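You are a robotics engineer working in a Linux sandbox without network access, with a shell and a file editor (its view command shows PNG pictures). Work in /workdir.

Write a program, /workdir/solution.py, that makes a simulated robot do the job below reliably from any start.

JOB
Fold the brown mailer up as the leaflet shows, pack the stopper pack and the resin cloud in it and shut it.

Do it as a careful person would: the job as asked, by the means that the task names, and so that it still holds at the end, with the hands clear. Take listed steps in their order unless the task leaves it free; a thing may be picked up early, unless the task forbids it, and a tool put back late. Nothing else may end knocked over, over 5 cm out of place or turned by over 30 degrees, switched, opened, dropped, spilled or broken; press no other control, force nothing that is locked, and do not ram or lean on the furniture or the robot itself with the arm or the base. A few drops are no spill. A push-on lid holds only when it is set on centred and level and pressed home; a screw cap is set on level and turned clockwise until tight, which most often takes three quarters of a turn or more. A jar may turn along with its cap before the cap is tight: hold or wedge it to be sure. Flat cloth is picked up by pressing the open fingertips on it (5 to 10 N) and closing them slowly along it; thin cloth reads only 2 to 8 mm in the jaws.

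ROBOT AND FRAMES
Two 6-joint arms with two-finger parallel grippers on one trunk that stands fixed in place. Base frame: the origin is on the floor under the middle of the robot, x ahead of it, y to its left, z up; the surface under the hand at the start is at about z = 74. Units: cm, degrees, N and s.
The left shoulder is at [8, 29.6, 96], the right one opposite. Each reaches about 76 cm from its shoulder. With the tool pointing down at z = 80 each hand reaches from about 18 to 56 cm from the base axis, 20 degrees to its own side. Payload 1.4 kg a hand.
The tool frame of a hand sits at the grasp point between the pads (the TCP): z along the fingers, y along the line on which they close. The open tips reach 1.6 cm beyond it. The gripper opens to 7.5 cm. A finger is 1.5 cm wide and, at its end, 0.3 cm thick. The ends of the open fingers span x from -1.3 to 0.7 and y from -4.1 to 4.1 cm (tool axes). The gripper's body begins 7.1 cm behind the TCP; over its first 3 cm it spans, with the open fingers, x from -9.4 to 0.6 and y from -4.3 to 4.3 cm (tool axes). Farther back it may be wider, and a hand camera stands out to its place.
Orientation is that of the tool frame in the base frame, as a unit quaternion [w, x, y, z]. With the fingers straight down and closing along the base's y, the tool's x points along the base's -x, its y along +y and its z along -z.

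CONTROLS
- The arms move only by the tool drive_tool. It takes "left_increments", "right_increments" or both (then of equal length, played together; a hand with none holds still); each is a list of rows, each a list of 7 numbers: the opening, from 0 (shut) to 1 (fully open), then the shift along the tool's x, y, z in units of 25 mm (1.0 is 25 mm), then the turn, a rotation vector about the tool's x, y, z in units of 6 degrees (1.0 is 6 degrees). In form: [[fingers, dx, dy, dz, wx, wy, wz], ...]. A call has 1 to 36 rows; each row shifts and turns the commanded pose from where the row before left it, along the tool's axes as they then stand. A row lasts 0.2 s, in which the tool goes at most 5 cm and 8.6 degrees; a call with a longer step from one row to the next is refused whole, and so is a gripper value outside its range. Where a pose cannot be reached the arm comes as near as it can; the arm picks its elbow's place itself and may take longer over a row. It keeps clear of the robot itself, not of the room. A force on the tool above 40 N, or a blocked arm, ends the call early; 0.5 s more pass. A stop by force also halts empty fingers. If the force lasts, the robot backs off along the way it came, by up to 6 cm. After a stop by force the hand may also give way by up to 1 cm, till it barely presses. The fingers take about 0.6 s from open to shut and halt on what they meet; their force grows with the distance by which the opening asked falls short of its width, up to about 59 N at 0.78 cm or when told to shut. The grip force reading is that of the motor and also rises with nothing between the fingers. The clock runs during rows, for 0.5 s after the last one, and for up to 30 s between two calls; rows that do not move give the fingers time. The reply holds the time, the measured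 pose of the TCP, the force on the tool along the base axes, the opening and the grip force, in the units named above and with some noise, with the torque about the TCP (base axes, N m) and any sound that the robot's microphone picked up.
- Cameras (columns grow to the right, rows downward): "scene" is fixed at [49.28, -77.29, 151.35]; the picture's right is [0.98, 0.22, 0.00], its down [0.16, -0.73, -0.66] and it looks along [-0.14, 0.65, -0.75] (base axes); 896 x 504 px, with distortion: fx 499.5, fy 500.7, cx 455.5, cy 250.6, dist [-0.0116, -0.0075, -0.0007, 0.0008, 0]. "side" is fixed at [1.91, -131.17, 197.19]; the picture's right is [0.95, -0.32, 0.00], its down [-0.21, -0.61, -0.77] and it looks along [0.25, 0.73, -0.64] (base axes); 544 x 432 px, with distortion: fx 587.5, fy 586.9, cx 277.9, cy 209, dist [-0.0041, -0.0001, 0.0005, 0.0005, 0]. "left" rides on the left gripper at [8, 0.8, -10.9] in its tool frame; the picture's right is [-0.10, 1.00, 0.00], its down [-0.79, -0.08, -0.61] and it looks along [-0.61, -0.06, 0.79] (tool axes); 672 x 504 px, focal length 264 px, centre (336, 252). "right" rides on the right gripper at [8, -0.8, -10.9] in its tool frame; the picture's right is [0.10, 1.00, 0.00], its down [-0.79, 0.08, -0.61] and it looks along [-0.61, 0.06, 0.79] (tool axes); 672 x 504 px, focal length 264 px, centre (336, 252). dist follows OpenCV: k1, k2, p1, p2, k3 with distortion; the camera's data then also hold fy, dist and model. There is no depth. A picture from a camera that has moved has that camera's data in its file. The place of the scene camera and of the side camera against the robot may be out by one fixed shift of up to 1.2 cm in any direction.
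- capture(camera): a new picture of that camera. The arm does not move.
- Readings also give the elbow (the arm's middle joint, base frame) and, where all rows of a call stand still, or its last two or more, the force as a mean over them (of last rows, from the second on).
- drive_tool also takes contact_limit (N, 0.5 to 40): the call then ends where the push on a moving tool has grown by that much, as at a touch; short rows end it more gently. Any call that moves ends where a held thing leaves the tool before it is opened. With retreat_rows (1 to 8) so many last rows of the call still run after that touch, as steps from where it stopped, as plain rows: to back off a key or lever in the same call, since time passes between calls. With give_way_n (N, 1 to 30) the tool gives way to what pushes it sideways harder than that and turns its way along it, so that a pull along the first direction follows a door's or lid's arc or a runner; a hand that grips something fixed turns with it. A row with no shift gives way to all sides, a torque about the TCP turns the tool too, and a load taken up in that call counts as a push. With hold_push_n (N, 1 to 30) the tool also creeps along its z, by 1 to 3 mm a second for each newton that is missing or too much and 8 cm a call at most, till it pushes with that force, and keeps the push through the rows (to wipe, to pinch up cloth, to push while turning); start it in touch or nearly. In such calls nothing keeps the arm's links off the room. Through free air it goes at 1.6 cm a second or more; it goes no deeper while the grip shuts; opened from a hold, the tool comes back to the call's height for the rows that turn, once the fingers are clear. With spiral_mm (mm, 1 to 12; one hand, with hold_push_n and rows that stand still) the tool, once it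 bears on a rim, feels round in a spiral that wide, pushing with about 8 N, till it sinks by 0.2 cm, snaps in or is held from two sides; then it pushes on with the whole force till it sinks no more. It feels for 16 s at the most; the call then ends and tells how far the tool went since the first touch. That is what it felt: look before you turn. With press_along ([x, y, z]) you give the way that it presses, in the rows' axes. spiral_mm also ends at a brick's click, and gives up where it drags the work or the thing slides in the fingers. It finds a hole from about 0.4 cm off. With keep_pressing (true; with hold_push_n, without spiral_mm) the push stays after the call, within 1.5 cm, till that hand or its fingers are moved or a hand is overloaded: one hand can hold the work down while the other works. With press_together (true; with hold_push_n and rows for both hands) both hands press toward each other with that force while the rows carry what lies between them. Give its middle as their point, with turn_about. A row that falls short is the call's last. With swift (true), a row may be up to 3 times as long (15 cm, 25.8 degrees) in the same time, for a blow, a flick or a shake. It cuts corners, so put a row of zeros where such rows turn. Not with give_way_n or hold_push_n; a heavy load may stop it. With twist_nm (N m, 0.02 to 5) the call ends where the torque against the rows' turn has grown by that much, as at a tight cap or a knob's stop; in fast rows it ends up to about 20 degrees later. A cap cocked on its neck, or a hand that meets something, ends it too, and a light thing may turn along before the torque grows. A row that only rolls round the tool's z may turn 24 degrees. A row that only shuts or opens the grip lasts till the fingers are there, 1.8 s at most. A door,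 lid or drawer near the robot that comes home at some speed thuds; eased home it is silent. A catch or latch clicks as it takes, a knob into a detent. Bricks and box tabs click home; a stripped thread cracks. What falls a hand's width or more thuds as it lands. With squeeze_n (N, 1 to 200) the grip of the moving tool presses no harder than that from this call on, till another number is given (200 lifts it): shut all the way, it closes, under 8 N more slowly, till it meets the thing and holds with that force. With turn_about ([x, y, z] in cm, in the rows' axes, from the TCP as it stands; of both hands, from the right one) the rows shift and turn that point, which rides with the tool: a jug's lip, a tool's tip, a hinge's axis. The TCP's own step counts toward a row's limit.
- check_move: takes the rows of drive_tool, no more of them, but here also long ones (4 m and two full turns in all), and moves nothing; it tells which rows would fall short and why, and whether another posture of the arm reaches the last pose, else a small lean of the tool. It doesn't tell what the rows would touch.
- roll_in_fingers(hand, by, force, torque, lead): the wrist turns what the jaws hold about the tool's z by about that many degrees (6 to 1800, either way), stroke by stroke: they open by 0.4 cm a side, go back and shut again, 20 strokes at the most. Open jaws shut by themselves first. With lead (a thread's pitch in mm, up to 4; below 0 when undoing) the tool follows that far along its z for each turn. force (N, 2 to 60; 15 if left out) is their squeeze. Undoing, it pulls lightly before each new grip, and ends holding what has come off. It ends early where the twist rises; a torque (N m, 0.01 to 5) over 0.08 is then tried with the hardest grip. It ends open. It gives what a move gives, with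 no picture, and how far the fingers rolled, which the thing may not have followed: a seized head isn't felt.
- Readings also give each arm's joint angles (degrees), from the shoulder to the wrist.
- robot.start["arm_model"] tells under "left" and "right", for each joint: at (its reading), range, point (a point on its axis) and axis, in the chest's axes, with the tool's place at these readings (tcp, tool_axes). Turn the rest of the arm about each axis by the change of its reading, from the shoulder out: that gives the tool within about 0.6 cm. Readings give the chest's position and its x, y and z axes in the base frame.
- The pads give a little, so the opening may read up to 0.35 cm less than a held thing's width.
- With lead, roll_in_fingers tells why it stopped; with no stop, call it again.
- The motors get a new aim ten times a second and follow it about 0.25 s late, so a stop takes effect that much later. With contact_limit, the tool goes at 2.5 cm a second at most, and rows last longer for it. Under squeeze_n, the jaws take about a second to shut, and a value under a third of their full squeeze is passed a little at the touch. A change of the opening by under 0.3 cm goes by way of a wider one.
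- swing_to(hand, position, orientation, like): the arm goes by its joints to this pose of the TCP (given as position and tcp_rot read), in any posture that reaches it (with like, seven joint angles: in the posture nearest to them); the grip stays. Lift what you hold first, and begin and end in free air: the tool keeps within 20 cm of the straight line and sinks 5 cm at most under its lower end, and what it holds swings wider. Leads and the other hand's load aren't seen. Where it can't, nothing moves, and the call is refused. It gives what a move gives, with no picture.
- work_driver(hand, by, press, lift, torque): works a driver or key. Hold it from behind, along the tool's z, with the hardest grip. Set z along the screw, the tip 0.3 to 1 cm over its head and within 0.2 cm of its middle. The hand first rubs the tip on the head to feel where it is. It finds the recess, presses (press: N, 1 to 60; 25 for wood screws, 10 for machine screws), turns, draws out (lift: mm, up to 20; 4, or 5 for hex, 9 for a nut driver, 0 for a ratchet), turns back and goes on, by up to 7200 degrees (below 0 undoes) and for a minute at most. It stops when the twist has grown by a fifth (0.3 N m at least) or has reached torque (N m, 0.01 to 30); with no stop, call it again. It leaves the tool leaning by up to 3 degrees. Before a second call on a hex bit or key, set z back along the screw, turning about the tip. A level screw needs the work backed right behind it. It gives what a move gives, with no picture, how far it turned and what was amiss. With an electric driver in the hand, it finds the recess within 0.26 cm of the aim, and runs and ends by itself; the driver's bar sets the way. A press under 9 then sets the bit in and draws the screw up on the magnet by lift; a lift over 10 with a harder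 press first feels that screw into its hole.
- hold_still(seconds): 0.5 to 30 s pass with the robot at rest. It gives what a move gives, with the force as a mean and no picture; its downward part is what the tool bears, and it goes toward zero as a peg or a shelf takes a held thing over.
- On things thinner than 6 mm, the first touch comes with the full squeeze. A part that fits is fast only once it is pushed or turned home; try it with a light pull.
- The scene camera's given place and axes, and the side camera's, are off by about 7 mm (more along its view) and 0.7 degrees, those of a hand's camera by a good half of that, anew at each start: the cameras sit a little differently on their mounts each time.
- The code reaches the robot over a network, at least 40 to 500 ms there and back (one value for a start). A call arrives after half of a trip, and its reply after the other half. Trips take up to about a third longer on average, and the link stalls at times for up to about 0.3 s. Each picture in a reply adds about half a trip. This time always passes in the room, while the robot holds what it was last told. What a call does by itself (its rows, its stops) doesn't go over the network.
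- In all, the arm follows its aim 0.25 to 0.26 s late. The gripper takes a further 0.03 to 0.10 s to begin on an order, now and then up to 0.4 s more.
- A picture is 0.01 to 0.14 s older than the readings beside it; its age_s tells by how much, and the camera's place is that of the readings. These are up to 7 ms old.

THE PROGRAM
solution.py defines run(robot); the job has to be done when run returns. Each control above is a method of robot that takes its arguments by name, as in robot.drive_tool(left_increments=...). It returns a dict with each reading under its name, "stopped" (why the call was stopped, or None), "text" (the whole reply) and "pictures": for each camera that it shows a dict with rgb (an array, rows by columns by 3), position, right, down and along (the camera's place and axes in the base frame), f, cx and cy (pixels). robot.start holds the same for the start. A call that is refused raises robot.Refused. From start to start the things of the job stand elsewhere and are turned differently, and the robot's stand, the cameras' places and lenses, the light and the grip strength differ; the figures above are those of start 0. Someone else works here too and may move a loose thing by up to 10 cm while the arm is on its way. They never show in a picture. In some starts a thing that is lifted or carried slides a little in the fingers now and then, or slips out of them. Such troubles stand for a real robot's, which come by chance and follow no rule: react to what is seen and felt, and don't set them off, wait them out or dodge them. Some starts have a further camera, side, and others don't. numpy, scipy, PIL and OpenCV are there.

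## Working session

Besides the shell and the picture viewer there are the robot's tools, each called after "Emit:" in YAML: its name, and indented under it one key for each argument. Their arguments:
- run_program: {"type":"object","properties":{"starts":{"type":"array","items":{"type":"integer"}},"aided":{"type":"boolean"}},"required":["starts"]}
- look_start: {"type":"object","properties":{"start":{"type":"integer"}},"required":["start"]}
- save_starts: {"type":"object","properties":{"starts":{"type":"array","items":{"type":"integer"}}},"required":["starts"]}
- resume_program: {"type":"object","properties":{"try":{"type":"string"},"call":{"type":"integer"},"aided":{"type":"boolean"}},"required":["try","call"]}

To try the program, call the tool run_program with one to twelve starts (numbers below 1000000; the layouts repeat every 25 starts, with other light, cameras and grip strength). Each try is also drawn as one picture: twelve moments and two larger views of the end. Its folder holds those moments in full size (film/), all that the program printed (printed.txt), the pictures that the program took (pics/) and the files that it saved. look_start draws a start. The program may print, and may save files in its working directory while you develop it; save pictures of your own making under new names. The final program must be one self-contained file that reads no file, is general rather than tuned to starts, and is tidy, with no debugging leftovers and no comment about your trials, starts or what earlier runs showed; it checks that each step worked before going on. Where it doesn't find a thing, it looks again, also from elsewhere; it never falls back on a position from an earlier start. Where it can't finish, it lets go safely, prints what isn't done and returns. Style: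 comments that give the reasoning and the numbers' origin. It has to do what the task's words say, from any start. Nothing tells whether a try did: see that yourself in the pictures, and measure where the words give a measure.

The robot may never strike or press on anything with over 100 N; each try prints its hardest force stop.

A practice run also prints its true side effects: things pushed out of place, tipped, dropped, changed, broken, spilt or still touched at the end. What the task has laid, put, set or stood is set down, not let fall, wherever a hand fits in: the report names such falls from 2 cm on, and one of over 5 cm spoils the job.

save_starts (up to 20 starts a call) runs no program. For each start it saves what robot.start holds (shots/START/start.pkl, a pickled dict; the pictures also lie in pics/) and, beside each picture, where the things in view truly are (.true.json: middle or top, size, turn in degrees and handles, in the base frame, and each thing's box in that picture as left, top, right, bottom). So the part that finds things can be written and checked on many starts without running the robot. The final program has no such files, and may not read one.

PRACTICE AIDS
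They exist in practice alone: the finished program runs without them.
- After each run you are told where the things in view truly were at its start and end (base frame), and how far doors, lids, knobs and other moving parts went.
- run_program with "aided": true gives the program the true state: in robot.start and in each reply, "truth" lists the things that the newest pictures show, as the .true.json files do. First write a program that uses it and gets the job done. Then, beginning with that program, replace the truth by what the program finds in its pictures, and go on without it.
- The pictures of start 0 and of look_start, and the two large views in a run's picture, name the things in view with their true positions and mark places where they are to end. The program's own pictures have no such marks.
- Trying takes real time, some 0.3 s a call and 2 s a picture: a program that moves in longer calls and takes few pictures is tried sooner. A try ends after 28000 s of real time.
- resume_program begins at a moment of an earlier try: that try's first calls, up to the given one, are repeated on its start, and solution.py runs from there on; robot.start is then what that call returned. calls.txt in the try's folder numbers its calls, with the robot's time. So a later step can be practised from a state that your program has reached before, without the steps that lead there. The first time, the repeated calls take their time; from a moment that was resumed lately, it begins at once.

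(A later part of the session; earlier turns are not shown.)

```bash
cd /workdir && cat src/i_bench.py
```

```text
DOWN = facing(-UP, (-1, 0, 0))
PARK = {h: pose((24, -28 * SIDE[h], 97), ry(-10) @ DOWN) for h in HANDS}
SPOTS = block(range(34, 54, 2), range(-16, 28, 2), range(-150, -29, 5))  # where the mailer may be worked on
AMPLE = 18  # degrees of room in the joints beyond which more is no better


class Spot(NamedTuple):
    """A pose for the mailer, the margin of some work there, that less the cost of the way, and the margin now."""

    pose: np.ndarray
    margin: float
    merit: float
    present: float


class Bench:
    """Knows where things are on the table and where the arms have room to work."""

    def __init__(self, rig):
        self.rig, self.est = rig, rig.est
        self.table = None
        self.items = {}

    def parked(self, hand):
        return np.abs(pose_change(self.rig.where(hand), PARK[hand])).max() < 4

    def park(self, *hands):
        for hand in hands or HANDS:
            if not self.parked(hand):
                self.travel(hand, PARK[hand])

    def leeway(self, hand, T, gap, things):
        """How near an arm comes to the table, to points on it, to anything tall and to the robot itself."""
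        pts, radii = spheres(arm_capsules(hand, T)[2:])
        return min(gripper_clearance(T, gap, things), apply(T, np.vstack(gripper_pieces(gap)))[:, 2].min() - TABLE_Z,
                   (np.min([np.linalg.norm(pts[:, None] - things, axis=2).min(1), pts[:, 2] - TABLE_Z,
                            self.table.to_tall[self.table.index(pts)] + 1], 0) - radii).min(),
                   self_clearance({hand: T, OTHER[hand]: self.rig.where(OTHER[hand])}))

    def route(self, hand, goal, gap):
        """A way through free air: straight in the joints, with the ends backed out and raised as needed."""
        def exits(T):
            raised = [pose(z * UP) @ T @ pose(-back * UP) for back, z in ((4, 2), (0, 7), (5, 12), (3, 22))]
            return [joints_for(hand, P)[0] for P in [T] + [within_reach(hand, P, 6) for P in raised]]

        things = np.vstack([apply(self.est.box(), surface_points(self.est.angles())), self.item_points()])
        starts, ends, best = exits(self.rig.aim(hand)), exits(goal), (np.inf, None)
        for i, k in sorted(np.ndindex(len(starts), len(ends)), key=sum):
            corners, path, cost = [starts[0], starts[i], ends[k], ends[0]], [], 0.3 * (i + k)
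            for leg, (a, b) in enumerate(zip(corners, corners[1:])):
                # About 3 cm apart: a degree moves the tips by 0.8 cm in the first joints, 0.1 in the last.
                n = int(np.ceil(np.abs((b - a) * (0.8, 0.8, 0.7, 0.4, 0.3, 0.2)).max() / 3))
                for s in np.linspace(0, 1, n + 1)[1:]:
                    if cost < best[0]:
                        path.append((arm_chain(hand, a + s * (b - a))[0], np.interp(leg + s, (1, 2), (self.rig.gap[hand], gap))))
                        cost += max(0, 2.5 - self.leeway(hand, *path[-1], things)) ** 3
            best = min(best, (cost, path), key=lambda option: option[0])
        if best[0] > 12: log("   route", hand, round(best[0]), len(best[1]))  # DEBUG
        return best[1] + [(goal, gap)]

    def travel(self, hand, goal, gap=FULL_GAP):
        """Take an empty hand to a pose in free air, or as near as it reaches."""
        goals = (within_reach(hand, pose(z * UP) @ goal, 4) for z in (0, 1.5, 3, 5, 8))
        goal = first_good(goals, lambda T: self_clearance({hand: T}), 1)[0]
        try:
            self.rig.move({hand: self.route(hand, goal, gap)}, 4.5, 8.4, squeeze_n=200)
        except Failed:
            self.rig.back_off(hand)
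            self.rig.move({hand: self.route(hand, goal, gap)}, 3, 8.4, squeeze_n=200)
        self.rig.regain(hand)

    def look_around(self, height):
        """Pictures from all cameras, the hands looking ahead, outward and down in turn."""
        pictures = []
        for x, y, z, turn, tilt in ((31, 19, height, -8, 28), (26, 24, 98, 45, 15), (24, 28, 97, 0, 10)):
            self.rig.move({h: (pose((x, -y * s, z), rz(-turn * s) @ ry(-tilt) @ DOWN), FULL_GAP)
                           for h, s in SIDE.items()}, 4, 8)
            pictures += [self.rig.picture(camera) for camera in ("scene", *HANDS)]
        return pictures

    def survey(self):
        """Find the blank, learn the arms' and cameras' errors from it, then find the items and map the table."""
        rig = self.rig
        rig.move({h: (PARK[h], FULL_GAP) for h in HANDS}, 4, 8)
        pictures = [Picture("scene", rig.robot.start["pictures"]["scene"], rig.robot.start)]
        for height in (107, 101, 96):
            pictures += self.look_around(height)
            rig.tints = {c: table_tint([p for p in pictures if p.camera == c]) for c in ("scene", *HANDS)}
            views = [rig.view(p) for p in pictures]
            everywhere = block(range(22, 66, 4), range(-30, 52, 4), range(-180, 180, 15))
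            self.est.assume_box(search_mailer(views, {}, everywhere), 2, 4)
            if any([self.est.see(rig.view(p)) for p in pictures[-3:-2] + pictures[-8:-6]]):
                break
        else:
            raise Failed("the mailer was not found")
        for hand in HANDS:
            pictures += self.calibrate(hand)
        views = [rig.view(p) for p in pictures]
        self.map_table(views)
        for name in ITEMS:
            self.find_item(name, views)
        self.map_table(views)
        trace_survey(self, pictures)  # DEBUG

    def map_table(self, views):
        self.table = Table(views, np.vstack([apply(self.est.box(), surface_points({})), self.item_points()]))

    def calibrate(self, hand):
        """Look at the blank from close by with the wrist turned every way."""
        s, pictures = SIDE[hand], []
        for offset, tilt, sway, roll in (((0, 6, 14), 25, 0, 0), ((-6, 10, 8), 10, 15, 70), ((6, 4, 8), 35, -20, -60),
                                         ((0, 12, 8), 15, -10, -30), ((0, 0, 7), 40, 10, 30)):
            p = self.est.box()[:3, 3] + vec(*offset) * (1, -s, 1)
            way = rz(atan2d(*(p - ARM_BASE[hand])[1::-1]))
            for nearer in range(0, 21, 2):
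                T = tip_at(p - 0.7 * nearer * way[:, 0], way @ ry(-tilt - nearer) @ rx(s * sway) @ rz(s * roll) @ DOWN)
                if self.room({hand: T, OTHER[hand]: PARK[OTHER[hand]]}) > 10:
                    self.rig.move({hand: T}, 4, 8)
                    pictures.append(self.rig.picture(hand))
                    if not self.est.see(self.rig.view(pictures[-1])):
                        self.relocate(hand)
                    break
        self.rig.move({hand: PARK[hand]}, 4, 8)
        return pictures

    def find_item(self, name, views):
        """Take an item's place from the views that agree best; while none shows it, add one from elsewhere."""
        # One that was never seen is most likely hidden by the robot's plate.
        last = self.items[name][:3, 3] if name in self.items else self.est.box()[:3, 3] * (0, 1, 1)
        lookouts = [(hand, ARM_BASE[hand] * (1, 1, 0) + rz(-turn * SIDE[hand]) @ (out, 0, TABLE_Z + 22))
                    for hand in HANDS for out in (27, 42) for turn in (60, 20, -20)]
        lookouts = [(hand, self.fingertip(hand, p)) for hand, p in lookouts if self.table.depth(p) > -8]
        lookouts.sort(key=lambda lookout: np.linalg.norm(lookout[1][:3, 3] - last))
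        found = [spot_item(view, name) for view in views]
        for hand, T in lookouts:
            if not any(found) and self.room({hand: T}) > 4:
                self.park(OTHER[hand])
                self.travel(hand, T)
                views += [self.rig.view(self.rig.picture(camera)) for camera in (hand, "scene")]
                found = [spot_item(view, name) for view in views[-2:]]
                log("lookout", hand, T[:3, 3].round(), found)  # DEBUG
        found = [f for f in found if f]
        if not found:
            raise Failed(f"the {name} was not found")
        middle = np.median([T[:3, 3] for T, _ in found], 0)
        self.items[name] = min(found, key=lambda f: np.linalg.norm(f[0][:3, 3] - middle) + 5 * f[1])[0]

    def item_points(self, but=None):
        outline = block(np.linspace(-3.8, 3.8, 7), np.linspace(-2.1, 2.1, 5), (1.8,))
        return np.vstack([vec(0, 0, 0)] + [apply(T, outline) for name, T in self.items.items() if name != but])

    def relocate(self, camera, tries=None):
        """Find the mailer anew, up to 12 cm from where it was."""
        rig, B = self.rig, self.est.box()
        pictures = {c: rig.picture(c) for c in ("scene", *HANDS)}
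        near = block(range(-12, 13, 3), range(-12, 13, 3), range(-45, 46, 15)) + (B[0, 3], B[1, 3], yaw_of(B))
        self.est.assume_box(search_mailer([rig.view(p) for p in pictures.values()], self.est.angles(), near), 1.5, 6)
        for name, angle in self.est.angles().items():
            self.est.loosen(name, 0.07 * abs(angle))
        tell("relocate")  # DEBUG
        if not any([self.est.see(rig.view(pictures[c]), tries=tries) for c in ("scene", camera)]):
            raise Failed("the mailer does not look as expected")

    def inspect(self, camera, moved=0.4, **creases):
        """Measure the mailer's place, and the given creases starting from each of their likely angles."""
        self.est.loosen("box", (moved, moved, 0, 0, 0, 4 * moved))
        for name, angle in self.est.angles().items():
            # A raised wall stays wherever it is left, within some 8 degrees.
            self.est.loosen(name, 0.4 + 0.035 * abs(angle) * (name in ("front", "back", "lid")))
        for name, angles in creases.items():
            self.est.assume(name, angles[0], 6)
        tries = [dict(zip(creases, angles)) for angles in zip(*creases.values())]
        G.ask = creases  # DEBUG
        if not self.rig.look(camera, tries=tries):
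            self.relocate(camera, tries)
        trace_state(self, creases)  # DEBUG
        return self.est.angles()

    def room(self, poses, enough=-np.inf):
        """The least margin of some poses: degrees in the joints, or four times the cm to anything."""
        least = min(joints_for(h, T)[1] for h, T in poses.items())
        if least > enough:
            least = min(least, 4 * self_clearance(poses))
        if least > enough and len(poses) == 2:  # the robot keeps its arms apart by their readings
            least = min(least, 4 * self_clearance({h: self.est.read_pose(h, T) for h, T in poses.items()}))
        if least > enough and self.table:
            pts, radii = spheres([c for h, T in poses.items() for c in arm_capsules(h, T)[3:] + hand_capsules(T)])
            least = min(least, 4 * (self.table.to_tall[self.table.index(pts)] - radii).min() + 4)
        return least

    def best_spot(self, work, B):
        """Where to move the mailer from pose B for some work."""
        table = self.table
        spots = np.vstack([(B[0, 3], B[1, 3], yaw_of(B)), SPOTS])
        way = spots - spots[0]
        way[:, 2] = wrap(way[:, 2])
        cost = 0.2 * np.linalg.norm(way[:, :2], axis=1) + 0.05 * np.abs(way[:, 2])
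        # The floor's middle, and whatever is pressed on, has to be well on the table.
        pressed = [s.p for stops in work for s in stops.values() if s.press] + [(0, 0, 0)]
        limit = np.min([np.full(len(spots), AMPLE), 3 * table.depth(spots) - 9, 4 * table.depth(placed(spots, pressed)).min(1),
                        *(4 * self.elbow_room(spots[0] + s * way) + 9 * (1 - s) for s in (0.4, 0.7, 1))], 0)
        merits = np.full(len(spots), -np.inf)
        for i in [0, *np.argsort(cost - limit)]:
            enough, least = merits.max() + cost[i], limit[i]
            for stops in work:
                if least > enough:
                    least = min(least, self.room({h: s.pose(h, flat_pose(*spots[i])) for h, s in stops.items()}, enough))
            merits[i] = least - cost[i] if least > enough else merits[i]
        best = merits.argmax()
        log("spot", spots[0].round(), "->", spots[best].round(), round(merits[best] + cost[best]), round(merits[0]))  # DEBUG
        return Spot(flat_pose(*spots[best]), merits[best] + cost[best], merits[best], merits[0])

    def better_spot(self, work, enough):
        """The best spot for some work, or None if the mailer may as well stay."""
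        spot = self.best_spot(work, self.est.box())
        return spot.pose if spot.present < min(enough, spot.margin - 3) else None

    def best_hand(self, work_of, B):
        """The hand that has more room for some work, and the mailer's pose for it."""
        spots = {hand: self.best_spot(work_of(hand), B) for hand in HANDS}
        hand = max(HANDS, key=lambda h: spots[h].merit)
        return hand, spots[hand].pose

    def elbow_room(self, spots):
        """How far the mailer would be from other things at each spot."""
        own, table = surface_points(self.est.angles()), self.table
        taken = np.zeros(table.SHAPE, bool)
        taken[table.index(self.item_points())] = True
        return np.minimum(table.to_any + 1, signed_distance(taken) - 0.5)[table.index(placed(spots, own))].min(1)

    def fingertip(self, hand, p, press=0, drag=(0, 0, 0)):
        """A pose, as upright as the reach allows, with the shut tips at p (base frame).

        drag is the way in which they pull what they press on; its friction and the joints' come to 0.8."""
        way = atan2d(*(p - ARM_BASE[hand])[1::-1])
        leans = [(sway, tilt) for tilts in (range(10, 57, 3), (0, -12, -24)) for sway in (0, -22, 22) for tilt in tilts]
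        # Leaning back, the tips touch with their other corner, 1.3 cm away.
        poses = (tip_at(p - 1.3 * sind(min(tilt, 0)) * UP, rz(way) @ rx(sway) @ ry(-tilt) @ DOWN, CORNER) for sway, tilt in leans)
        T = first_good(poses, lambda T: self.room({hand: T}, 0), 14)[0]
        return pushing(hand, T, press * (0.8 * np.asarray(drag) - UP), CORNER)

    def bear_down(self, poses, force):
        """Go to poses meant to press with a force, and on until it is felt. Returns each hand's further drop."""
        drop = dict.fromkeys(poses, 0.0)
        for _ in range(5):
            self.rig.move({h: pose(-drop[h] * UP) @ T for h, T in poses.items()}, 0.35)
            # The reading is good to some 4 N, and the arm gives about 1 cm under 20 N.
            lack = {h: force - self.rig.force(h)[2] for h in poses}
            off = [h for h in poses if not -8 < lack[h] < 3]
            if not off:
                break
            for h in off:
                drop[h] += np.clip(lack[h] / 22, -0.4, 0.35)
        return drop

    def drag(self, tracks, press):
        """Press fingertips on something and pull it along their tracks (lists of points)."""
        rig = self.rig
        rig.move({h: (self.fingertip(h, track[0] + UP), 0) for h, track in tracks.items()})
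        drop = self.bear_down({h: self.fingertip(h, track[0], press) for h, track in tracks.items()}, press)
        rig.move({h: [self.fingertip(h, b - drop[h] * UP, press, (b - a) / max(np.linalg.norm(b - a), 0.2))
                      for a, b in zip(track, track[1:])] for h, track in tracks.items()}, 1.2, settle=2)
        for _ in range(3):
            # The soft arms have to lead the tips by up to 3 cm before these follow.
            miss = {h: (track[-1] - apply(rig.where(h), CORNER)) * (1, 1, 0) for h, track in tracks.items()}
            if max(map(np.linalg.norm, miss.values())) > 0.6:
                rig.move({h: pose(np.clip(miss[h], -1, 1)) @ rig.aim(h) for h in tracks}, 0.6, settle=1)
        rig.move({h: [self.fingertip(h, apply(rig.where(h), CORNER) + z * UP) for z in (0, 2, 9)] for h in tracks}, 1.5)

    def handholds(self, stations):
        """Two points of the flat blank, well apart, where the fingertips have most room all along its way."""
        rows = (-8 if self.est.angles()["front"] < 8 else -3.5, 8, 15)
        points = np.vstack([block((-16, -10, -5, 5, 10, 16), (0,), (0.2,)), block((-5, 5), rows, (0.2,))])
        points = [p for p in points if min(self.table.depth(apply(B, p)) for B in stations) > 2]
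        options = {h: [(p, [self.fingertip(h, apply(B, p)) for B in stations]) for p in points] for h in HANDS}

        def merit(pair):
            (p, lefts), (q, rights) = pair
            room = min(self.room({"left": L, "right": R}) for L, R in zip(lefts, rights))
            crossed = max(0, *(R[1, 3] - L[1, 3] for L, R in zip(lefts, rights)))
            return min(room, 14) + min(np.linalg.norm(p - q), 17) - crossed - 2 * sum(T[2, 2] for T in lefts + rights)

        best = max(((left, right) for left in options["left"] for right in options["right"]), key=merit)
        return {hand: p for hand, (p, _) in zip(HANDS, best)}

    def slide(self, work, enough):
        """Shift and turn the flat blank with two fingertips until some work has a margin that is enough."""
        for stroke in range(9):
            goal = self.better_spot(work, enough - stroke / 2)
            if goal is None:
                return
            B = self.est.box()
            turn = abs(wrap(yaw_of(goal) - yaw_of(B)))
            # A stroke turns it by 50 degrees at most. The tips, some 11 cm out, stop about 0.6 cm short.
            share = 1 / max(np.ceil(turn / 50), 1) + 0.6 / max(np.linalg.norm((goal - B)[:3, 3]) + 0.2 * turn, 0.6)
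            stations = [between(B, goal, s) for s in np.linspace(0, share, 7)]
            holds = self.handholds(stations[::3])
            log("slide", *holds.values())  # DEBUG
            self.park("right")
            for hand in HANDS:
                self.travel(hand, self.fingertip(hand, apply(B, holds[hand]) + 9 * UP), 0)
            self.inspect("right")
            if np.linalg.norm(self.est.box()[:3, 3] - B[:3, 3]) < 1:
                self.drag({h: [apply(T, p) for T in stations] for h, p in holds.items()}, 10)
                self.est.assume_box(stations[-1], 1.2, 6)
                self.inspect("left")
```

```bash
cd /workdir && cat src/j_items.py src/l_run.py
```

```text
PAD = vec(0, 0, 0.8)  # the middle of the pads' contact with a low item
PACKING_TILT = 35  # passes over the front wall with the gripper's body still clear of the lid
PACKING_GRIPS = (35, 29, 41, 23)  # an item taken at another tilt goes in slanting by the difference
SLANTING_GRIPS = (46, 50, 19)
ALL_GRIPS = PACKING_GRIPS + (12, 0, 48, -12, -22, -29)  # the last ones reach in beside the robot's plate
CARRY_HEIGHT = 3.5  # clears the other item
LEAST_REAR = 3.9  # an item's rear end shows at v = 4.3 to 4.8 by the back wall; from 3.3 down it is in the tuck flap's way


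def item_grip(name, end, tilt):
    """The tool's pose in an item's frame: closing across it, leaning toward one of its ends."""
    return tip_at((0, 0, ITEMS[name][2] - 0.6), rz(end) @ ry(-tilt) @ DOWN, PAD)


def way_in(start, side, slant):
    """An item's poses on its way from a point to one side of the box (box frame).

    It stays low until it is in front of the wings, is rolled a little so that the outer finger clears
    the side wall, and is at last put against the back wall, which leaves the tuck flap its room."""
    u, z = 3.3 * side, BOARD + 0.4 + 4 * abs(sind(slant))
    near = (np.copysign(19, start[0]), -3) if abs(start[0]) > 13 or start[1] > 0 else start[:2]
    points = [(*near, CARRY_HEIGHT + 0.5), (*near, z + 8.5), (u, -0.6, z + 8.5), (u, 0.1, z + 6.8), (u, 0.3, z + 1), (u, 1.2, z)]
    return [pose(p, ry(-11 * side) @ rz(90) @ ry(slant)) for p in points]


def shove(u):
    """The jaws go down astride the front wall, the inner finger along it, which then pushes an item back."""
    return [Stop(vec(u + max(z - 5, 0) / 2, v, z), inward(0, 25), 4, finger(-1, 4))
            for v, z in ((-3.8, 10), (-3.8, 4.5), (-5.3, 3.5), (-5.2, 1.4), (-3.6, 1.4), (-3.6, 1.4), (-4.2, 1.6), (-4, 10))]


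PACK_WORK = [{hand: Stop(vec(u, -3, z), forward(PACKING_TILT))} for hand in HANDS for u, z in ((19, 4), (0, 10))]


def from_plate(p):
    """The level offset of points from the robot's plate."""
    return (p - np.clip(p, *PLATE)) * (1, 1, 0)


def skirting(hand, A, B):
    """Poses on the way from A to B, moved out as far as they need to pass the robot's plate."""
    return [first_good((pose(by * unit(from_plate(T[:3, 3]) + (0.1, 0, 0))) @ T for by in range(11)),
                       lambda P: self_clearance({hand: P}), 3)[0]
            for T in (between(A, B, s) for s in (0.15, 0.3, 0.5, 0.7, 0.85))]


class Packer:
    """Handles the two items."""

    def __init__(self, bench):
        self.bench, self.rig, self.est = bench, bench.rig, bench.est
        self.free_slots = [-1, 1]

    def reach(self, hand, name, T):
        """The margin at a pose for handling an item, and on the way in to it."""
        walls = surface_points(self.est.angles())
        things = np.vstack([apply(self.est.box(), walls[walls[:, 2] > 1.5]), self.bench.item_points(name)])
        return min(min(self.bench.room({hand: P}), 8 * gripper_clearance(P, FULL_GAP, things)) for P in (T, T @ pose(-9 * UP)))

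    def spot(self, hand, name):
        """An item's pose as a hand's camera shows it, or None."""
        found = spot_item(self.rig.view(self.rig.picture(hand)), name)
        trace_item(name, found)  # DEBUG
        return found and found[0]

    def glance(self, hand, name):
        """Look at an item from close by; True if it is where it was taken to be."""
        was, here = self.bench.items[name], self.rig.aim(hand)
        found = self.spot(hand, name)
        if found is None:
            self.bench.travel(hand, pose(8 * UP) @ here)
            found = self.spot(hand, name)
            if found is None:
                self.bench.find_item(name, [])
                return False
            self.rig.move({hand: here})
        turn = wrap(2 * (yaw_of(found) - yaw_of(was))) / 2
        self.bench.items[name] = flat_pose(*found[:2, 3], yaw_of(was) + turn)
        return np.linalg.norm((found - was)[:3, 3]) < 1.2 and abs(turn) < 10

    def has_moved(self, hand, name, by):
        """True if an item that the hand is about to take is seen elsewhere."""
        found = self.spot(hand, name)
        return found is not None and np.linalg.norm((found - self.bench.items[name])[:3, 3]) > by

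    def places(self, name, zone):
        """Places for an item clear of a zone (points) and all else, the near and roomy ones first."""
        bench, table = self.bench, self.bench.table
        busy = np.vstack([zone, bench.item_points(name)])[:, :2]
        places = block(range(12, 68, 2), range(-46, 62, 2), (TABLE_Z,))
        apart = np.linalg.norm(places[:, None, :2] - busy, axis=2).min(1)
        safe = np.minimum(table.to_any[table.index(places)] - 4, 2 * table.depth(places) - 8)
        merit = np.min([2 * apart - 12, safe, np.linalg.norm(from_plate(places), axis=1) / 2 - 3], 0).clip(max=5)
        merit -= 0.12 * np.linalg.norm(places - bench.items[name][:3, 3], axis=1)
        return places[safe > 0][np.argsort(-merit[safe > 0])]

    def draw_near(self, name, zone):
        """With a fingertip, pull an item that no grip reaches toward a place where one does."""
        bench = self.bench

        def at(hand, shift, z):
            return bench.fingertip(hand, bench.items[name][:3, 3] + shift + (ITEMS[name][2] + z) * UP)

        start = bench.items[name][:3, 3]
        hand = max(HANDS, key=lambda h: self.reach(h, name, at(h, 0, 0)) - np.linalg.norm(start - ARM_BASE[h]))
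        places = sorted(self.places(name, zone)[:300], key=lambda p: np.linalg.norm(p - start))
        goal = next((p for p in places if bench.room({hand: at(hand, p - start, 0)}) > 6
                     and self.best_grip(name, ALL_GRIPS, pose(p - start) @ bench.items[name])[0] > 12), None)
        if goal is None:
            raise Failed(f"the {name} lies out of reach")
        bench.park(OTHER[hand])
        bench.travel(hand, at(hand, 0, 3) @ pose(-9 * UP))
        if self.glance(hand, name):
            shift = unit(goal - start) * min(np.linalg.norm(goal - start) + 2, 14)
            top = bench.items[name][:3, 3] + ITEMS[name][2] * UP
            self.attempt(hand, lambda h: bench.drag({h: [top + s * shift for s in np.linspace(0, 1, 4)]}, 6))
            bench.items[name] = pose(shift) @ bench.items[name]

    def holds(self, hand, name):
        return abs(self.rig.opening(hand) - ITEMS[name][1] + 0.2) < 0.8

    def transfer(self, hand, name, grip, way):
        """Take an item and carry it by way of some poses, setting it down at the last. False if it did not get there."""
        bench, rig = self.bench, self.rig
        bench.park(OTHER[hand])
        bench.travel(hand, pose(2 * UP) @ bench.items[name] @ grip @ pose(-8 * UP))
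        if not self.glance(hand, name):
            return False
        taken = bench.items[name] @ grip
        for back, step, by in ((3, 2, 1.6), (0, 0.8, 2.8)):  # between the fingers it is seen less well
            rig.move({hand: taken @ pose(-back * UP)}, step)
            if self.has_moved(hand, name, by):
                rig.move({hand: taken @ pose(-8 * UP)})
                return False
        rig.move({hand: (None, 0)}, settle=4, squeeze_n=20)
        for T in [pose(CARRY_HEIGHT * UP) @ bench.items[name]] + way:
            if self.holds(hand, name):
                length = np.linalg.norm(pose_change(rig.aim(hand), T @ grip)[:3])
                detour = skirting(hand, rig.aim(hand), T @ grip) if length > 10 and T[2, 3] < TABLE_Z + 5 else []
                rig.move({hand: detour + [T @ grip]}, np.clip(length / 5, 0.5, 2.5))
        arrived = self.holds(hand, name)
        rig.move({hand: (None, max(rig.opening(hand), ITEMS[name][1]) + 0.8)}, settle=2, squeeze_n=200)
        rig.move({hand: pose(9 * UP) @ rig.aim(hand)}, 1.5)
        if arrived:
            bench.items[name] = way[-1]
        return arrived

    def put_down_at(self, name, zone):
        """The best of an item's places that a hand can bring it to: that hand, its grip, the item's pose."""
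        grips = [self.best_grip(name, ALL_GRIPS, hands=[hand]) for hand in HANDS]
        grips = [grip[1:] for grip in sorted(grips, reverse=True) if grip[0] >= 5]
        for p in self.places(name, zone):
            for (hand, end, tilt), turn in product(grips, (0, -35, 35, -70, 70)):
                T = flat_pose(*p[:2], atan2d(*(p - ARM_BASE[hand])[1::-1]) - end + turn)
                if all(self.reach(hand, name, T @ item_grip(name, end, t)) > 10 for t in (tilt, PACKING_GRIPS[1])):
                    log("grip to", hand, p[:2], np.linalg.norm((zone - p)[:, :2], axis=1).min().round(1))  # DEBUG
                    return hand, item_grip(name, end, tilt), T
        raise Failed(f"there is no room for the {name}")

    def set_aside(self, name, zone):
        """Put an item clear of a zone (points), where it can later be taken for packing."""
        bench = self.bench
        for _ in range(7):
            log("grip", name, [round(self.best_grip(name, ALL_GRIPS, hands=[h])[0]) for h in HANDS])  # DEBUG
            if self.best_grip(name, ALL_GRIPS)[0] < 5:
                self.draw_near(name, zone)
                continue
            hand, grip, goal = self.put_down_at(name, zone)
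            if self.attempt(hand, self.transfer, name, grip, [pose(CARRY_HEIGHT * UP) @ goal, goal]):
                self.rig.move({hand: (goal @ grip @ pose(-10 * UP), FULL_GAP)})
                self.glance(hand, name)
                if np.linalg.norm(bench.items[name][:3, 3] - goal[:3, 3]) < 3:
                    return bench.park(hand)
        raise Failed(f"the {name} could not be moved")

    def best_grip(self, name, tilts, item=None, hands=HANDS):
        """Margin, hand, end and tilt of the grip with most room; earlier tilts win when there is enough."""
        item = self.bench.items[name] if item is None else item
        grips = product(sorted(hands, key=lambda h: np.linalg.norm(item[:3, 3] - ARM_BASE[h])), tilts, (0, 180))
        grips = [(hand, end, tilt) for hand, tilt, end in grips]
        grip, margin = first_good(grips, lambda g: self.reach(g[0], name, item @ item_grip(name, *g[1:])), 14)
        return margin, *grip

    def attempt(self, hand, action, *arguments):
        """What an action returns; if a move of it ends early, the hand draws back."""
        try:
            return action(hand, *arguments)
        except Failed as why:
            log("   failed:", why)  # DEBUG
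            self.rig.back_off(hand)
            return False

    def clear_away(self):
        """Move the items off the blank and out of where it and the hands will sweep."""
        bench = self.bench
        items, bench.items = bench.items, {}
        stations = [self.est.box()]
        hand, spot = bench.best_hand(prise_work, stations[0])
        stations += [spot, bench.best_spot(front_work(hand), spot).pose]
        stations += [bench.best_hand(back_work, stations[-1])[1]]
        stations += [bench.best_spot(together(hand, SIDE_WORK, front_grip()), stations[-1]).pose for hand in HANDS]
        bench.items = items
        blank = surface_points({})[::2]
        zone = np.vstack([apply(between(A, B, s), blank) for A, B in zip(stations, stations[1:4]) for s in (0, 0.3, 0.6, 1)]
                         + [apply(B, block(range(-28, 29, 4), (-6, 0, 6), (0,))) for B in stations[4:]])
        for name in sorted(ITEMS, key=lambda item: self.best_grip(item, PACKING_GRIPS)[0]):  # the awkward one first
            in_the_way = np.linalg.norm((zone - items[name][:3, 3])[:, :2], axis=1).min() < 6
            if in_the_way or self.best_grip(name, PACKING_GRIPS)[0] < 9:
                self.set_aside(name, zone)

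    def look_in(self, hand):
        """For each item the points over the box's floor, 16 to a square cm, at which its top shows."""
        rig = self.rig
        self.bench.travel(hand, Stop(vec(2, -2.5, 17), forward(PACKING_TILT)).pose(hand, self.est.box()))
        self.bench.inspect(hand, 0.8)
        view = rig.view(rig.picture(hand))
        points = block(np.arange(-7.5, 7.6, 0.25), np.arange(-4.5, 5.6, 0.25), (2.2,))
        pixels = view.pic.project(apply(self.est.box(), points))
        return {name: points[sample(view.coloured(name).astype(np.float32), pixels) > 0.5] for name in ITEMS}

    def in_box(self, hand, name):
        """The front wall hides part of an item; 25 to 30 square cm of it show."""
        area = len(self.look_in(hand)[name]) / 16
        log("in box", name, area)  # DEBUG
        return area > 8

    def push_back(self, hand):
        """Put right an item that has slid off the back wall."""
        for name, points in self.look_in(hand).items():
            log("rear", name, len(points) and np.percentile(points[:, 1], 98), name in G.seen and apply(inv(true_box()), np.array(G.T[name]["centre"])))  # DEBUG
            if len(points) > 50 and np.percentile(points[:, 1], 98) < LEAST_REAR:
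                stops = shove(np.clip(SIDE[hand] * np.median(points[:, 0]), -3.5, 3.5))
                path = [(s.pose(hand, self.est.box()), s.gap) for s in stops]
                self.bench.travel(hand, *path[0])
                self.attempt(hand, lambda h: self.rig.move({h: path}, 0.7))

    def pack(self, name):
        bench = self.bench
        for _ in range(9):
            margin, hand, end, tilt = self.best_grip(name, PACKING_GRIPS)
            if margin < 4:
                margin, hand, end, tilt = self.best_grip(name, SLANTING_GRIPS)
            log("grip", name, round(margin), hand, end, tilt)  # DEBUG
            if margin < 4:
                self.set_aside(name, apply(self.est.box(), block(range(-18, 19, 3), range(-12, 31, 3), (0,))))
                continue
            bench.park(OTHER[hand])
            if not self.in_box(hand, name):
                side = max(self.free_slots, key=lambda s: s * SIDE[hand])
                B = self.est.box()
                way = way_in(apply(inv(B), bench.items[name][:3, 3]), side, tilt - PACKING_TILT)
                self.attempt(hand, self.transfer, name, item_grip(name, end, tilt), [B @ T @ pose(R=rz(-end)) for T in way])
                if not self.in_box(hand, name):
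                    continue
                self.free_slots.remove(side)
            del bench.items[name]
            return bench.park(hand)
        raise Failed(f"the {name} could not be put in")


class Job:
    """The leaflet's steps."""

    def __init__(self, robot):
        self.bench = Bench(Rig(robot))
        self.folder, self.packer = Folder(self.bench), Packer(self.bench)

    def steps(self):
        # Until one side is latched the walls are free to lean, so the first is rolled while the lid holds the back one.
        return [("finding the mailer and the items", self.bench.survey),
                ("moving the items out of the way", self.packer.clear_away),
                ("the front wall", self.folder.raise_front),
                ("the back wall", self.folder.raise_back),
                ("the right ears", lambda: self.ears("right")),
                ("the left ears", lambda: self.ears("left")),
                ("the left side wall", lambda: self.side("left", lid_grip)),
                ("the right side wall", lambda: self.side("right", front_grip)),
                ("packing the items", self.pack),
                ("the lid's wings", self.wings),
                ("the tuck flap and the lid", self.lid),
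                ("taking the hands away", self.bench.park)]

    def ears(self, hand):
        self.folder.stand_by(hand, front_grip, EAR_WORK)
        self.folder.fold_ear(hand, "back")
        self.folder.fold_ear(hand, "front")

    def side(self, hand, grip_at):
        self.folder.stand_by(hand, grip_at, SIDE_WORK)
        self.folder.roll_side(hand)

    def pack(self):
        self.folder.carry(PACK_WORK)
        self.folder.let_go()
        self.bench.park()
        for name in list(self.bench.items):
            self.packer.pack(name)

    def wings(self):
        for hand in HANDS:
            self.folder.stand_by(hand, front_grip, WING_WORK)
            self.folder.fold_wing(hand)

    def lid(self):
        bench, folder = self.bench, self.folder
        hand = bench.best_hand(lid_work, bench.est.box())[0]
        folder.carry(lid_work(hand))
        folder.let_go()
        bench.park(OTHER[hand])
        if bench.est.angles()["tuck"] < 20:
            self.packer.push_back(hand)
        folder.come(hand, LID_LOOKOUT)
        bench.inspect(hand)
        folder.fold_tuck(hand)
        folder.shut(hand)

    def withdraw(self):
        """Let go of everything and take the hands away, as far as that can be done."""
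        rig = self.bench.rig
        self.folder.holder = self.folder.pin = None
        if self.bench.table is None:
            return  # nothing has been touched yet
        for hand in HANDS:
            if not self.bench.parked(hand):
                rig.back_off(hand)
        for hand in HANDS:
            with suppress(Failed):
                self.bench.park(hand)


def run(robot):
    job = Job(robot)
    steps, failures = job.steps(), 0
    while steps:
        name, step = steps[0]
        try:
            step()
            steps, failures = steps[1:], 0
        except (Failed, ValueError) as why:
            job.withdraw()
            failures += 1
            if failures == 3:
                print(f"Gave up at {name}: {why}. Not done: {', '.join(name for name, _ in steps)}.")
                return
    print("The mailer is folded, packed and shut.")
```

```bash
cd /workdir && cat src/k_fold.py
```

```text
HOLDS = {front_grip: ("front", 4), front_bend: ("front", 4), lid_grip: ("back", 8)}  # the wall, the way in (cm)
# How a side may stand (outer wall, top, inner wall): latched, sprung back, or only partly raised.
SIDE_STATES = [(90, 80, 100), (50, 35, 65), (50, 20, 30), (48, 0, 0), (36, 0, 0), (24, 0, 0), (12, 0, 0), (0, 0, 0)]
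# How the lid and its tuck flap may stand: shut, ajar with the flap inside, or sprung open.
LID_STATES = [(90, 95), (80, 102), (70, 106)] + [(lid, 62) for lid in range(0, 71, 10)]


class Folder:
    """The folds. A crease keeps about six tenths of what it is bent, more if held, so each is overbent."""

    def __init__(self, bench):
        self.bench, self.rig, self.est = bench, bench.rig, bench.est
        self.holder = None  # the hand that holds the box by a wall
        self.grip_at = None  # its waypoint for each angle of that wall
        self.pin = None  # the hand that pins a flat side to the table
        self.finished = set()

    def go(self, hand, stops, step=1.5, turn=7, **options):
        self.rig.move({hand: [(s.pose(hand, self.est.box()), s.gap) for s in stops]}, step, turn, **options)
        trace_stop(self, hand, stops[-1])  # DEBUG

    def come(self, hand, stop):
        self.bench.travel(hand, stop.pose(hand, self.est.box()), stop.gap)
        trace_stop(self, hand, stop)  # DEBUG

    def room(self, stops):
        return self.bench.room({hand: stop.pose(hand, self.est.box()) for hand, stop in stops.items()})

    def clamp(self, hand):
        self.rig.move({hand: (None, 0)}, squeeze_n=200)
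        if not self.has_card(hand):
            raise Failed("the jaws missed the card")

    def has_card(self, hand):
        return 0.08 < self.rig.opening(hand) < 0.8

    def furthest(self, hand, stop_at, angles):
        """The largest of the angles whose waypoint the arm reaches. A joint's stop may come 4 degrees early."""
        def reached(angle):
            stop, box = stop_at(angle), self.est.box()
            poses = stop.pressing(0).pose(hand, box), self.est.read_pose(hand, stop.pose(hand, box))
            return all(joints_for(hand, T)[1] > 4 and self_clearance({hand: T}) > 0.3 for T in poses)

        return max(filter(reached, angles), default=angles[0])

    def fold(self, hand, lookout, likely, least, act, tries=4, whole=False):
        """Work on a crease, the first of those whose likely angles are given, until it is seen to stay folded.

        With whole, the first attempts do not count if they were cut short, however the crease looks."""
        crease = next(iter(likely))
        if (crease, least) in self.finished:
            return
        for attempt in range(tries):
            log("== fold", crease, attempt)  # DEBUG
            counts = True
            try:
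                act()
            except Failed as why:
                log("   failed:", why)  # DEBUG
                counts = not whole or attempt > 1
                self.recover(hand)
            self.come(hand, lookout)
            if self.bench.inspect(hand, 0.8, **likely)[crease] >= least - attempt and counts:
                return self.finished.add((crease, least))
        raise Failed(f"the crease '{crease}' does not stay folded")

    def recover(self, hand):
        """After a mishap the working hand draws back, and a hand that holds the box sets it straight."""
        self.rig.back_off(hand)
        self.let_up()
        if self.holder == OTHER[hand]:
            self.go(self.holder, [self.grip_at()], 1, 4)
        else:
            self.holder = None
            self.bench.park(OTHER[hand])

    def hold_down(self, hand):
        pin = first_good(PINS, lambda stop: self.room(*scoop_work(OTHER[hand], stop)), 14)[0]
        log("pin", [round(self.room(*scoop_work(OTHER[hand], stop))) for stop in PINS])  # DEBUG
        self.come(hand, pin.pressing(0).shifted(0, 0, 4))
        self.go(hand, [pin.pressing(0).shifted(0, 0, 1.2)])
        self.pin = hand
        self.bench.bear_down({hand: pin.pose(hand, self.est.box())}, pin.press)

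    def let_up(self):
        if self.pin:
            hand, self.pin = self.pin, None
            self.rig.move({hand: [pose(z * UP) @ self.rig.where(hand) for z in (0.5, 6)]}, 1.5)

    def take_hold(self, hand, grip_at, relay=True):
        """Grip a standing wall, by which the box is then held and moved."""
        if (self.holder, self.grip_at) == (hand, grip_at):
            return
        wall, depth = HOLDS[grip_at]
        approach = grip_at(self.est.angles()[wall]).backed(depth + 1).shifted(2, 0, 0).opened(4)
        work = together(hand, [grip_at(), grip_at(self.est.angles()[wall]), approach])
        margin = min(map(self.room, work[:2]))
        if not self.holder and margin < 4 and relay:
            # The box is first brought within reach by whichever grip has room.
            grips = [(h, grip) for grip in (front_grip, front_bend) for h in HANDS]
            helper, room = first_good(grips, lambda g: self.room({g[0]: g[1](self.est.angles()["front"])}), 8)
            log("hand over", hand, round(margin), helper, round(room))  # DEBUG
            if room > margin + 4:
                self.take_hold(*helper, relay=False)
        self.carry(work)
        self.let_go()
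        self.bench.park(OTHER[hand])
        for tries_left in (2, 1, 0):
            self.come(hand, approach)
            angle = self.bench.inspect(hand, 0.8)[wall]
            # Gripped a little high, the box is afterwards pressed lightly on the table.
            self.go(hand, [grip_at(angle).shifted(0, 0, 0.4).backed(by).opened(3.5) for by in (depth, 0)], 1)
            try:
                self.clamp(hand)
                return self.stand_up(hand, grip_at, angle)
            except Failed:
                self.rig.back_off(hand)
                if not tries_left:
                    raise

    def stand_up(self, hand, grip_at, angle):
        self.go(hand, [grip_at(a) for a in np.linspace(angle, 90, 5)], 1)
        self.holder, self.grip_at = hand, grip_at
        self.est.assume(HOLDS[grip_at][0], 90, 2)

    def let_go(self):
        if self.holder:
            hand, self.holder = self.holder, None
            wall, depth = HOLDS[self.grip_at]
            self.rig.move({hand: (None, 4.5)}, settle=1)
            self.go(hand, [self.grip_at(86).opened(4.5).backed(depth + 2)], 1.2)
            self.est.assume(wall, 84, 4)

    def carry(self, work):
        """If a hand holds the box, it moves it to where there is room for some work."""
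        goal = self.holder and self.bench.better_spot(work + [{self.holder: self.grip_at()}], 14)
        if goal is not None:
            self.bench.park(OTHER[self.holder])
            B = self.est.box()
            grip = inv(B) @ self.rig.aim(self.holder)
            self.rig.move({self.holder: [between(B, goal, s) @ grip for s in np.linspace(0, 1, 5)]}, 2, 5)
            self.est.assume_box(goal, 0.5, 3)

    def prise(self, hand):
        """Lift the front wall far enough off the table for a finger to get under it."""
        def act():
            self.bench.slide(prise_work(hand), 7)
            self.bench.park(OTHER[hand])
            path = Prise(max(self.est.angles()["front"], 0))
            self.come(hand, path.down.shifted(0, 0, 6))
            self.bench.inspect(hand, 0.3)
            self.go(hand, [path.down.shifted(0, 0, 1.2 + path.height)], 2.5)
            self.bench.inspect(hand, 0.3)
            self.go(hand, [path.down.shifted(0, 0, 0.8)], 0.6)
            drop = self.bench.bear_down({hand: path.standing(0).pose(hand, self.est.box())}, 17)[hand]
            closing = [path.standing(s).shifted(0, 0, -drop) for s in (0.25, 0.5, 0.75, 1)]
            self.go(hand, [s for s in closing for _ in range(2)], settle=2, squeeze_n=25)
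            by = self.furthest(hand, path.rocked, range(30, 56, 2))
            # Lifting the edge takes 4 N; a squeeze of 12 N holds it by friction without buckling the card.
            self.go(hand, [closing[-1].opened(path.rocked(0).gap)], settle=2, squeeze_n=12)
            self.go(hand, [path.rocked(a).shifted(0, 0, -drop) for a in np.linspace(0, by, 8)], 2, 8)
            self.rig.wait(5)
            rest = 0.56 * (by - 10)
            free = path.at(rest, path.closing).opened(path.gap)._replace(point=path.down.point)
            self.go(hand, [path.rocked(rest).pressing(15), *[free.pressing(15)] * 3,
                           free.shifted(0, 0, 0.35), free.shifted(3, 0, 1.8)], 0.6, 4)

        self.fold(hand, Prise.LOOKOUT, {"front": range(0, 41, 10)}, 16, act, 7)

    def scoop_front(self, hand):
        """Get the low front wall into the jaws and stand it up."""
        self.bench.slide(scoop_work(hand), 2)
        self.hold_down(OTHER[hand])
        self.come(hand, Stop(vec(7, -11, 7), rx(25) @ inward(0, 20), 3))
        angle = self.bench.inspect(hand)["front"]
        under = front_scoop(angle, 3).shifted(0, -0.5, 0)
        self.go(hand, [under.backed(2.8), under], 1)
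        self.go(hand, [front_scoop(angle, 1.4), front_scoop(50, 0.4)], 0.5)
        self.clamp(hand)
        self.let_up()
        self.bench.park(OTHER[hand])
        self.stand_up(hand, front_bend, 50)

    def raise_front(self):
        hand = self.bench.best_hand(prise_work, self.est.box())[0]

        def act():
            if self.est.angles()["front"] < 10:
                self.prise(hand)
            if self.est.angles()["front"] < 50:
                self.scoop_front(hand)
            self.take_hold(hand, front_bend)
            self.carry(front_work(hand))
            most = self.furthest(hand, front_bend, range(120, 141))
            log("most", hand, most)  # DEBUG
            # At 142 degrees the ears bear on the side panels; the wall is pressed against that stop.
            push = [front_push(most, most + s * (148 - most), 12 * s) for s in (0.3, 0.6, 1)]
            self.go(hand, [front_bend(a) for a in np.linspace(90, most, 10)] + push, 1, 5)
            self.rig.wait(HOLD)
            self.go(hand, push[::-1] + [front_bend(a).opened(0.5) for a in np.linspace(most, 90, 6)], 1)
            self.let_go()

        self.fold(hand, WALL_LOOKOUT, {"front": range(0, 85, 12)}, 82, act)

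    def take_back(self, hand, lift):
        """Get the back wall's ear into the jaws, and return that wall's angle."""
        angle, other = self.est.angles()["back"], OTHER[hand]
        self.take_hold(other, front_grip)
        self.carry(back_work(hand))
        lowering = [tipping(hand, s, lift) for s in np.linspace(np.interp(angle, (0, 40), (1, 0)), 0, 5)]
        grip = (lowering[0][hand] if angle < 45 else back_grip(angle)).opened(FULL_GAP)
        self.come(hand, grip.backed(5.5))
        self.bench.inspect(hand)
        self.go(other, [stops[other] for stops in lowering[::-1]], 1, 3, settle=2)
        self.go(hand, [grip.backed(by).shifted(0, 0, -0.3 * by) for by in (4.5, 0)], 0.8)
        self.clamp(hand)
        if angle < 45:
            self.rig.move({h: [stops[h].pose(h, self.est.box()) for stops in lowering] for h in HANDS}, 0.6, 3)
        trace_stop(self, hand, back_grip(45))  # DEBUG
        return max(angle, 45)

    def raise_back(self):
        hand = self.bench.best_hand(back_work, self.est.box())[0]
        lifts = iter((1.1, 3.5, 0, 2.3))  # if the ear is missed, it is offered at another height

        def act():
            self.go(hand, [back_grip(a) for a in np.linspace(self.take_back(hand, next(lifts)), 90, 6)], 1, 5)
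            self.est.assume("back", 90, 5)
            self.let_go()
            self.bench.park(OTHER[hand])
            most = self.furthest(hand, back_grip, range(120, 143))
            log("most", hand, most)  # DEBUG
            self.go(hand, [back_grip(a) for a in np.linspace(90, most, 6)], 1, 5)
            self.rig.wait(HOLD)
            self.go(hand, [back_grip(a, 0.5) for a in np.linspace(most, 84, 6)] + [back_grip(84, 3), back_grip(84, 3).backed(5)], 1)

        self.fold(hand, STAND_OFF, {"back": range(0, 81, 10)}, 76, act)

    def stand_by(self, hand, grip_at, stops):
        """The other hand holds the box where this one has room, and this one looks at it."""
        for tries_left in (2, 1, 0):
            self.take_hold(OTHER[hand], grip_at)
            self.carry(together(hand, stops + [STAND_OFF], grip_at()))
            self.come(hand, STAND_OFF)
            self.bench.inspect(hand, 0.8)
            if self.held_straight() or not tries_left:
                return
            self.let_go()

    def held_straight(self):
        """False if the box, as last seen, has slipped in the holder's jaws or out of them."""
        slip = pose_change(self.grip_at().pose(self.holder, self.est.box()), self.rig.where(self.holder))
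        log("slip", slip.round(1))  # DEBUG
        return self.has_card(self.holder) and np.linalg.norm(slip[:3]) < 2.2 and np.linalg.norm(slip[3:]) < 6.5

    def fold_ear(self, hand, wall):
        crease = wall + "_ear" + LETTER[hand]
        most, least = (160, 83) if wall == "front" else (163, 72)

        def act():
            start = ear_push(wall, self.est.angles()[crease] - 28)
            self.go(hand, [start.shifted(4.5, 0, 2), start], 3)
            self.go(hand, [ear_push(wall, a) for a in np.linspace(self.est.angles()[crease] - 28, most, 13)], 0.7)
            self.rig.wait(4)
            self.go(hand, [ear_push(wall, a) for a in np.linspace(most, 65, 5)] + [ear_push(wall, 65).backed(5)], 1.2)

        self.fold(hand, EAR_LOOKOUT, {crease: range(0, 97, 12)}, least, act)

    def press_tab(self, hand):
        """Pinch the doubled side wall and drag it down until its tab is home."""
        rig, clicks = self.rig, self.rig.clicks
        self.go(hand, [side_pinch(1.6, 0, 2.3).shifted(-0.5, 0, 0)], 0.4)
        # The tab rides over the floor; pushed down meanwhile, it jams there. So the jaws shut unloaded.
        for lift in (0.2, 0.4, 0.6):
            z = apply(inv(self.est.box()) @ rig.where(hand), TIP)[2] + lift
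            self.go(hand, [side_pinch(z, 0, rig.opening(hand)).shifted(-0.4, 0, 0), side_pinch(z, 0, 1.3)], 0.3,
                    squeeze_n=200)
            self.go(hand, [side_pinch(z, -3)], 0.5, settle=3, squeeze_n=18)
            if rig.opening(hand) < 1.25:  # three boards
                break
        else:
            raise Failed("the inner wall does not close")
        # Only under a light squeeze does the outer pad slip, so that the push goes down the inner wall.
        while z > 0 and rig.force(hand)[2] < 24 and rig.clicks == clicks:
            z -= 0.5
            self.go(hand, [side_pinch(z, -5)], 0.3, settle=2, squeeze_n=10)
        self.go(hand, [side_pinch(z, -5, 2.5), side_pinch(3, 0, 3), side_pinch(6, 0, 5)])
        self.go(hand, [side_pinch(12, 0, FULL_GAP)], squeeze_n=200)

    def roll_side(self, hand):
        """Raise a side wall, roll it over the ears and press its tab home."""
        rig = self.rig
        names = [part + LETTER[hand] for part in ("outer", "top", "inner")]
        clicks = rig.clicks

        def scoop():
            # The holder tips the box by 7 degrees, so that the fingertips get under the far end.
            grip = rig.aim(self.holder)
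            pivot = self.est.box() @ pose((-8.84 * SIDE[hand], 0, 0))
            self.go(hand, [SIDE_SCOOP[0].shifted(-2, -1, 5), SIDE_SCOOP[0]], 3)
            rig.move({self.holder: pivot @ pose(R=ry(-7 * SIDE[hand])) @ inv(pivot) @ grip}, 1, 3)
            try:
                self.go(hand, SIDE_SCOOP[1:] + [side_stroke(12, 45, 0)], 0.7)
            finally:
                rig.move({self.holder: grip}, 0.5, 3)

        def roll(outer, top, inner):
            total = outer + top + inner
            if self.grip_at is lid_grip and (self.est.angles()["front"] < 82.5 or total > 100):
                # A front wall that leans out lifts its ear into the way of the side's top.
                near = [front_nudge(-8).shifted(4, 0, 6), front_nudge(-8)]
                self.go(hand, near + [front_nudge(-5.1)] * 4 + near[::-1] + [STAND_OFF], 1.2)
                self.est.assume("front", 84, 3)
            if total < 12:
                scoop()
            elif top + inner < 45:
                gap = np.interp(total, (55, 90), (0, FULL_GAP))
                touch = side_stroke(90, 45, gap)._replace(p=on("innerR", 19.8, -1, -1, outerR=outer, topR=top, innerR=inner))
                self.go(hand, [touch.shifted(5, 0, 5), touch.shifted(5, 0, 0), touch], 2)
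            else:
                # A side that has sprung back is gathered in: the outer finger stands it up again.
                wide = Stop(vec(9.2, -1, 3.3), SIDE_ROLL[90].R, FULL_GAP, finger(-1, FULL_GAP))
                self.go(hand, [wide.shifted(7.5, 0, 4), wide.shifted(6, 0, 0)], 2)
                self.go(hand, [wide], 0.8)
                total = 135
            self.go(hand, [stop for angle, stop in SIDE_ROLL.items() if angle > 1.2 * total], 0.8)

        def act():
            nonlocal clicks
            outer, top, inner = (self.est.angles()[name] for name in names)
            if outer + top + inner > 220:
                self.go(hand, [side_pinch(z, 0, 4) for z in (12, 3)], 1.5)
            else:
                clicks = rig.clicks
                roll(outer, top, inner)
            self.press_tab(hand)
            if rig.clicks == clicks:
                raise Failed("the tab did not click home")

        # A side whose tab has not taken springs back to about 50 degrees, unless the tab is wedged on the floor.
        self.fold(hand, STAND_OFF, dict(zip(names, zip(*SIDE_STATES))), 74, act, whole=True)
        for name, angle in zip(names, SIDE_STATES[0]):
            self.est.assume(name, angle, 0.5)

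    def fold_wing(self, hand):
        """Pinched flat against the lid, a wing comes back to just square."""
        crease = "wing" + LETTER[hand]

        def act():
            angle, back = self.est.angles()[crease], self.est.angles()["back"]
            if angle < 40:
                astride = wing_grip(angle, back)._replace(gap=6.5, point=TIP)
                self.go(hand, [astride.backed(6), astride], 2)
                self.clamp(hand)
                self.go(hand, [wing_grip(a) for a in np.linspace(angle, 145, 16)], 0.7, 6)
                self.go(hand, [wing_grip(a) for a in (110, 85)] + [wing_grip(85).backed(5)], 1.2)
            v = np.interp(back, (80, 88), (4.6, 3.6))  # the front finger has to pass behind the wing's tip
            self.go(hand, [wing_pinch(15, 0, 4), wing_pinch(15, v, 6)], 3)
            self.go(hand, [wing_pinch(10, v, 6), wing_pinch(7, 2.5, 6), wing_pinch(5, 2.8, 5)], 0.9)
            self.go(hand, [wing_pinch(4.2, 3.8, 3.3), wing_pinch(4.4, 5.0, 0.6)], 0.5, settle=1)
            self.go(hand, [wing_pinch(5, 3, 5), wing_pinch(8, 2.3, 6), wing_pinch(14, 2.3, 6)], 1.2)

        self.fold(hand, LID_LOOKOUT, {crease: range(0, 97, 13)}, 78, act)

    def fold_tuck(self, hand):
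        def act():
            angles = self.est.angles()
            tuck, back = angles["tuck"], angles["back"] + 0.65 * angles["lid"]
            astride = tuck_grip(tuck, back)._replace(gap=6, point=TIP)
            self.go(hand, [astride.shifted(8, 0, 5), astride.shifted(0, 0, 4.5), astride], 2)
            self.clamp(hand)
            self.go(hand, [tuck_grip(a, press=9) for a in np.linspace(tuck, 80, 9)], 1, 5)
            # The wrist turns no further; the upper finger pushes on alone, and the lid gives way a little.
            self.go(hand, [tuck_grip(80 + 42 * s, 89 - 3 * s, min(5 * s, 3), 6) for s in np.linspace(0.1, 1, 6)], 0.5, 5)
            self.rig.wait(3)
            # That has pushed the back wall back; it is drawn upright again before the flap is let go.
            self.go(hand, [tuck_grip(*state) for state in ((105, 86, 3), (85, 87, 1), (75, 88), (75, 88), (68, 93), (62, 92, 1))], 0.7)
            self.go(hand, [tuck_grip(45, 91, 3), tuck_grip(45, 91, 3).backed(6)], 1.2)

        self.fold(hand, LID_LOOKOUT, {"tuck": range(0, 73, 12)}, 44, act)

    def shut(self, hand):
        """Only the tuck flap's spring against the front wall holds the lid, so it is bent no further than needed."""
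        def act():
            back, lid, tuck = (self.est.angles()[name] for name in ("back", "lid", "tuck"))
            if lid < 62 or tuck < 80:
                over = lid_fork(lid, tuck, back, 5, 0).shifted(0, 0, 3.5 + lid / 12)
                self.go(hand, [over.shifted(8, 0, 3), over], 2)
                # The rear finger closes in only once it is below the corner.
                self.go(hand, [lid_fork(lid, *state) for state in (
                    (tuck, back, 5, 0), (85, 92, 3, 1), (105, 92, 2, 2), (120, 91, 1, 3), (120, 90))], 0.6, 5)
                # At 120 degrees the flap's end passes 1.4 cm inside the front wall.
                self.go(hand, [lid_fork(a, 120) for a in np.linspace(lid, 70, 8)], 0.7, 5)
                self.go(hand, [lid_press(78, gap=3), lid_press(80)], 0.7, 5)
            else:
                self.go(hand, [lid_press(lid, press=0).shifted(0, 0, z) for z in (6, 1)], 2)
            self.go(hand, [lid_press(88), lid_press(92, press=7)], 0.7, 5)
            self.rig.wait(HOLD)
            self.go(hand, [lid_press(90, press=0).shifted(0, 0, z) for z in (1, 11)], 1)

        self.fold(hand, STAND_OFF, dict(zip(("lid", "tuck"), zip(*LID_STATES))), 86, act)
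```

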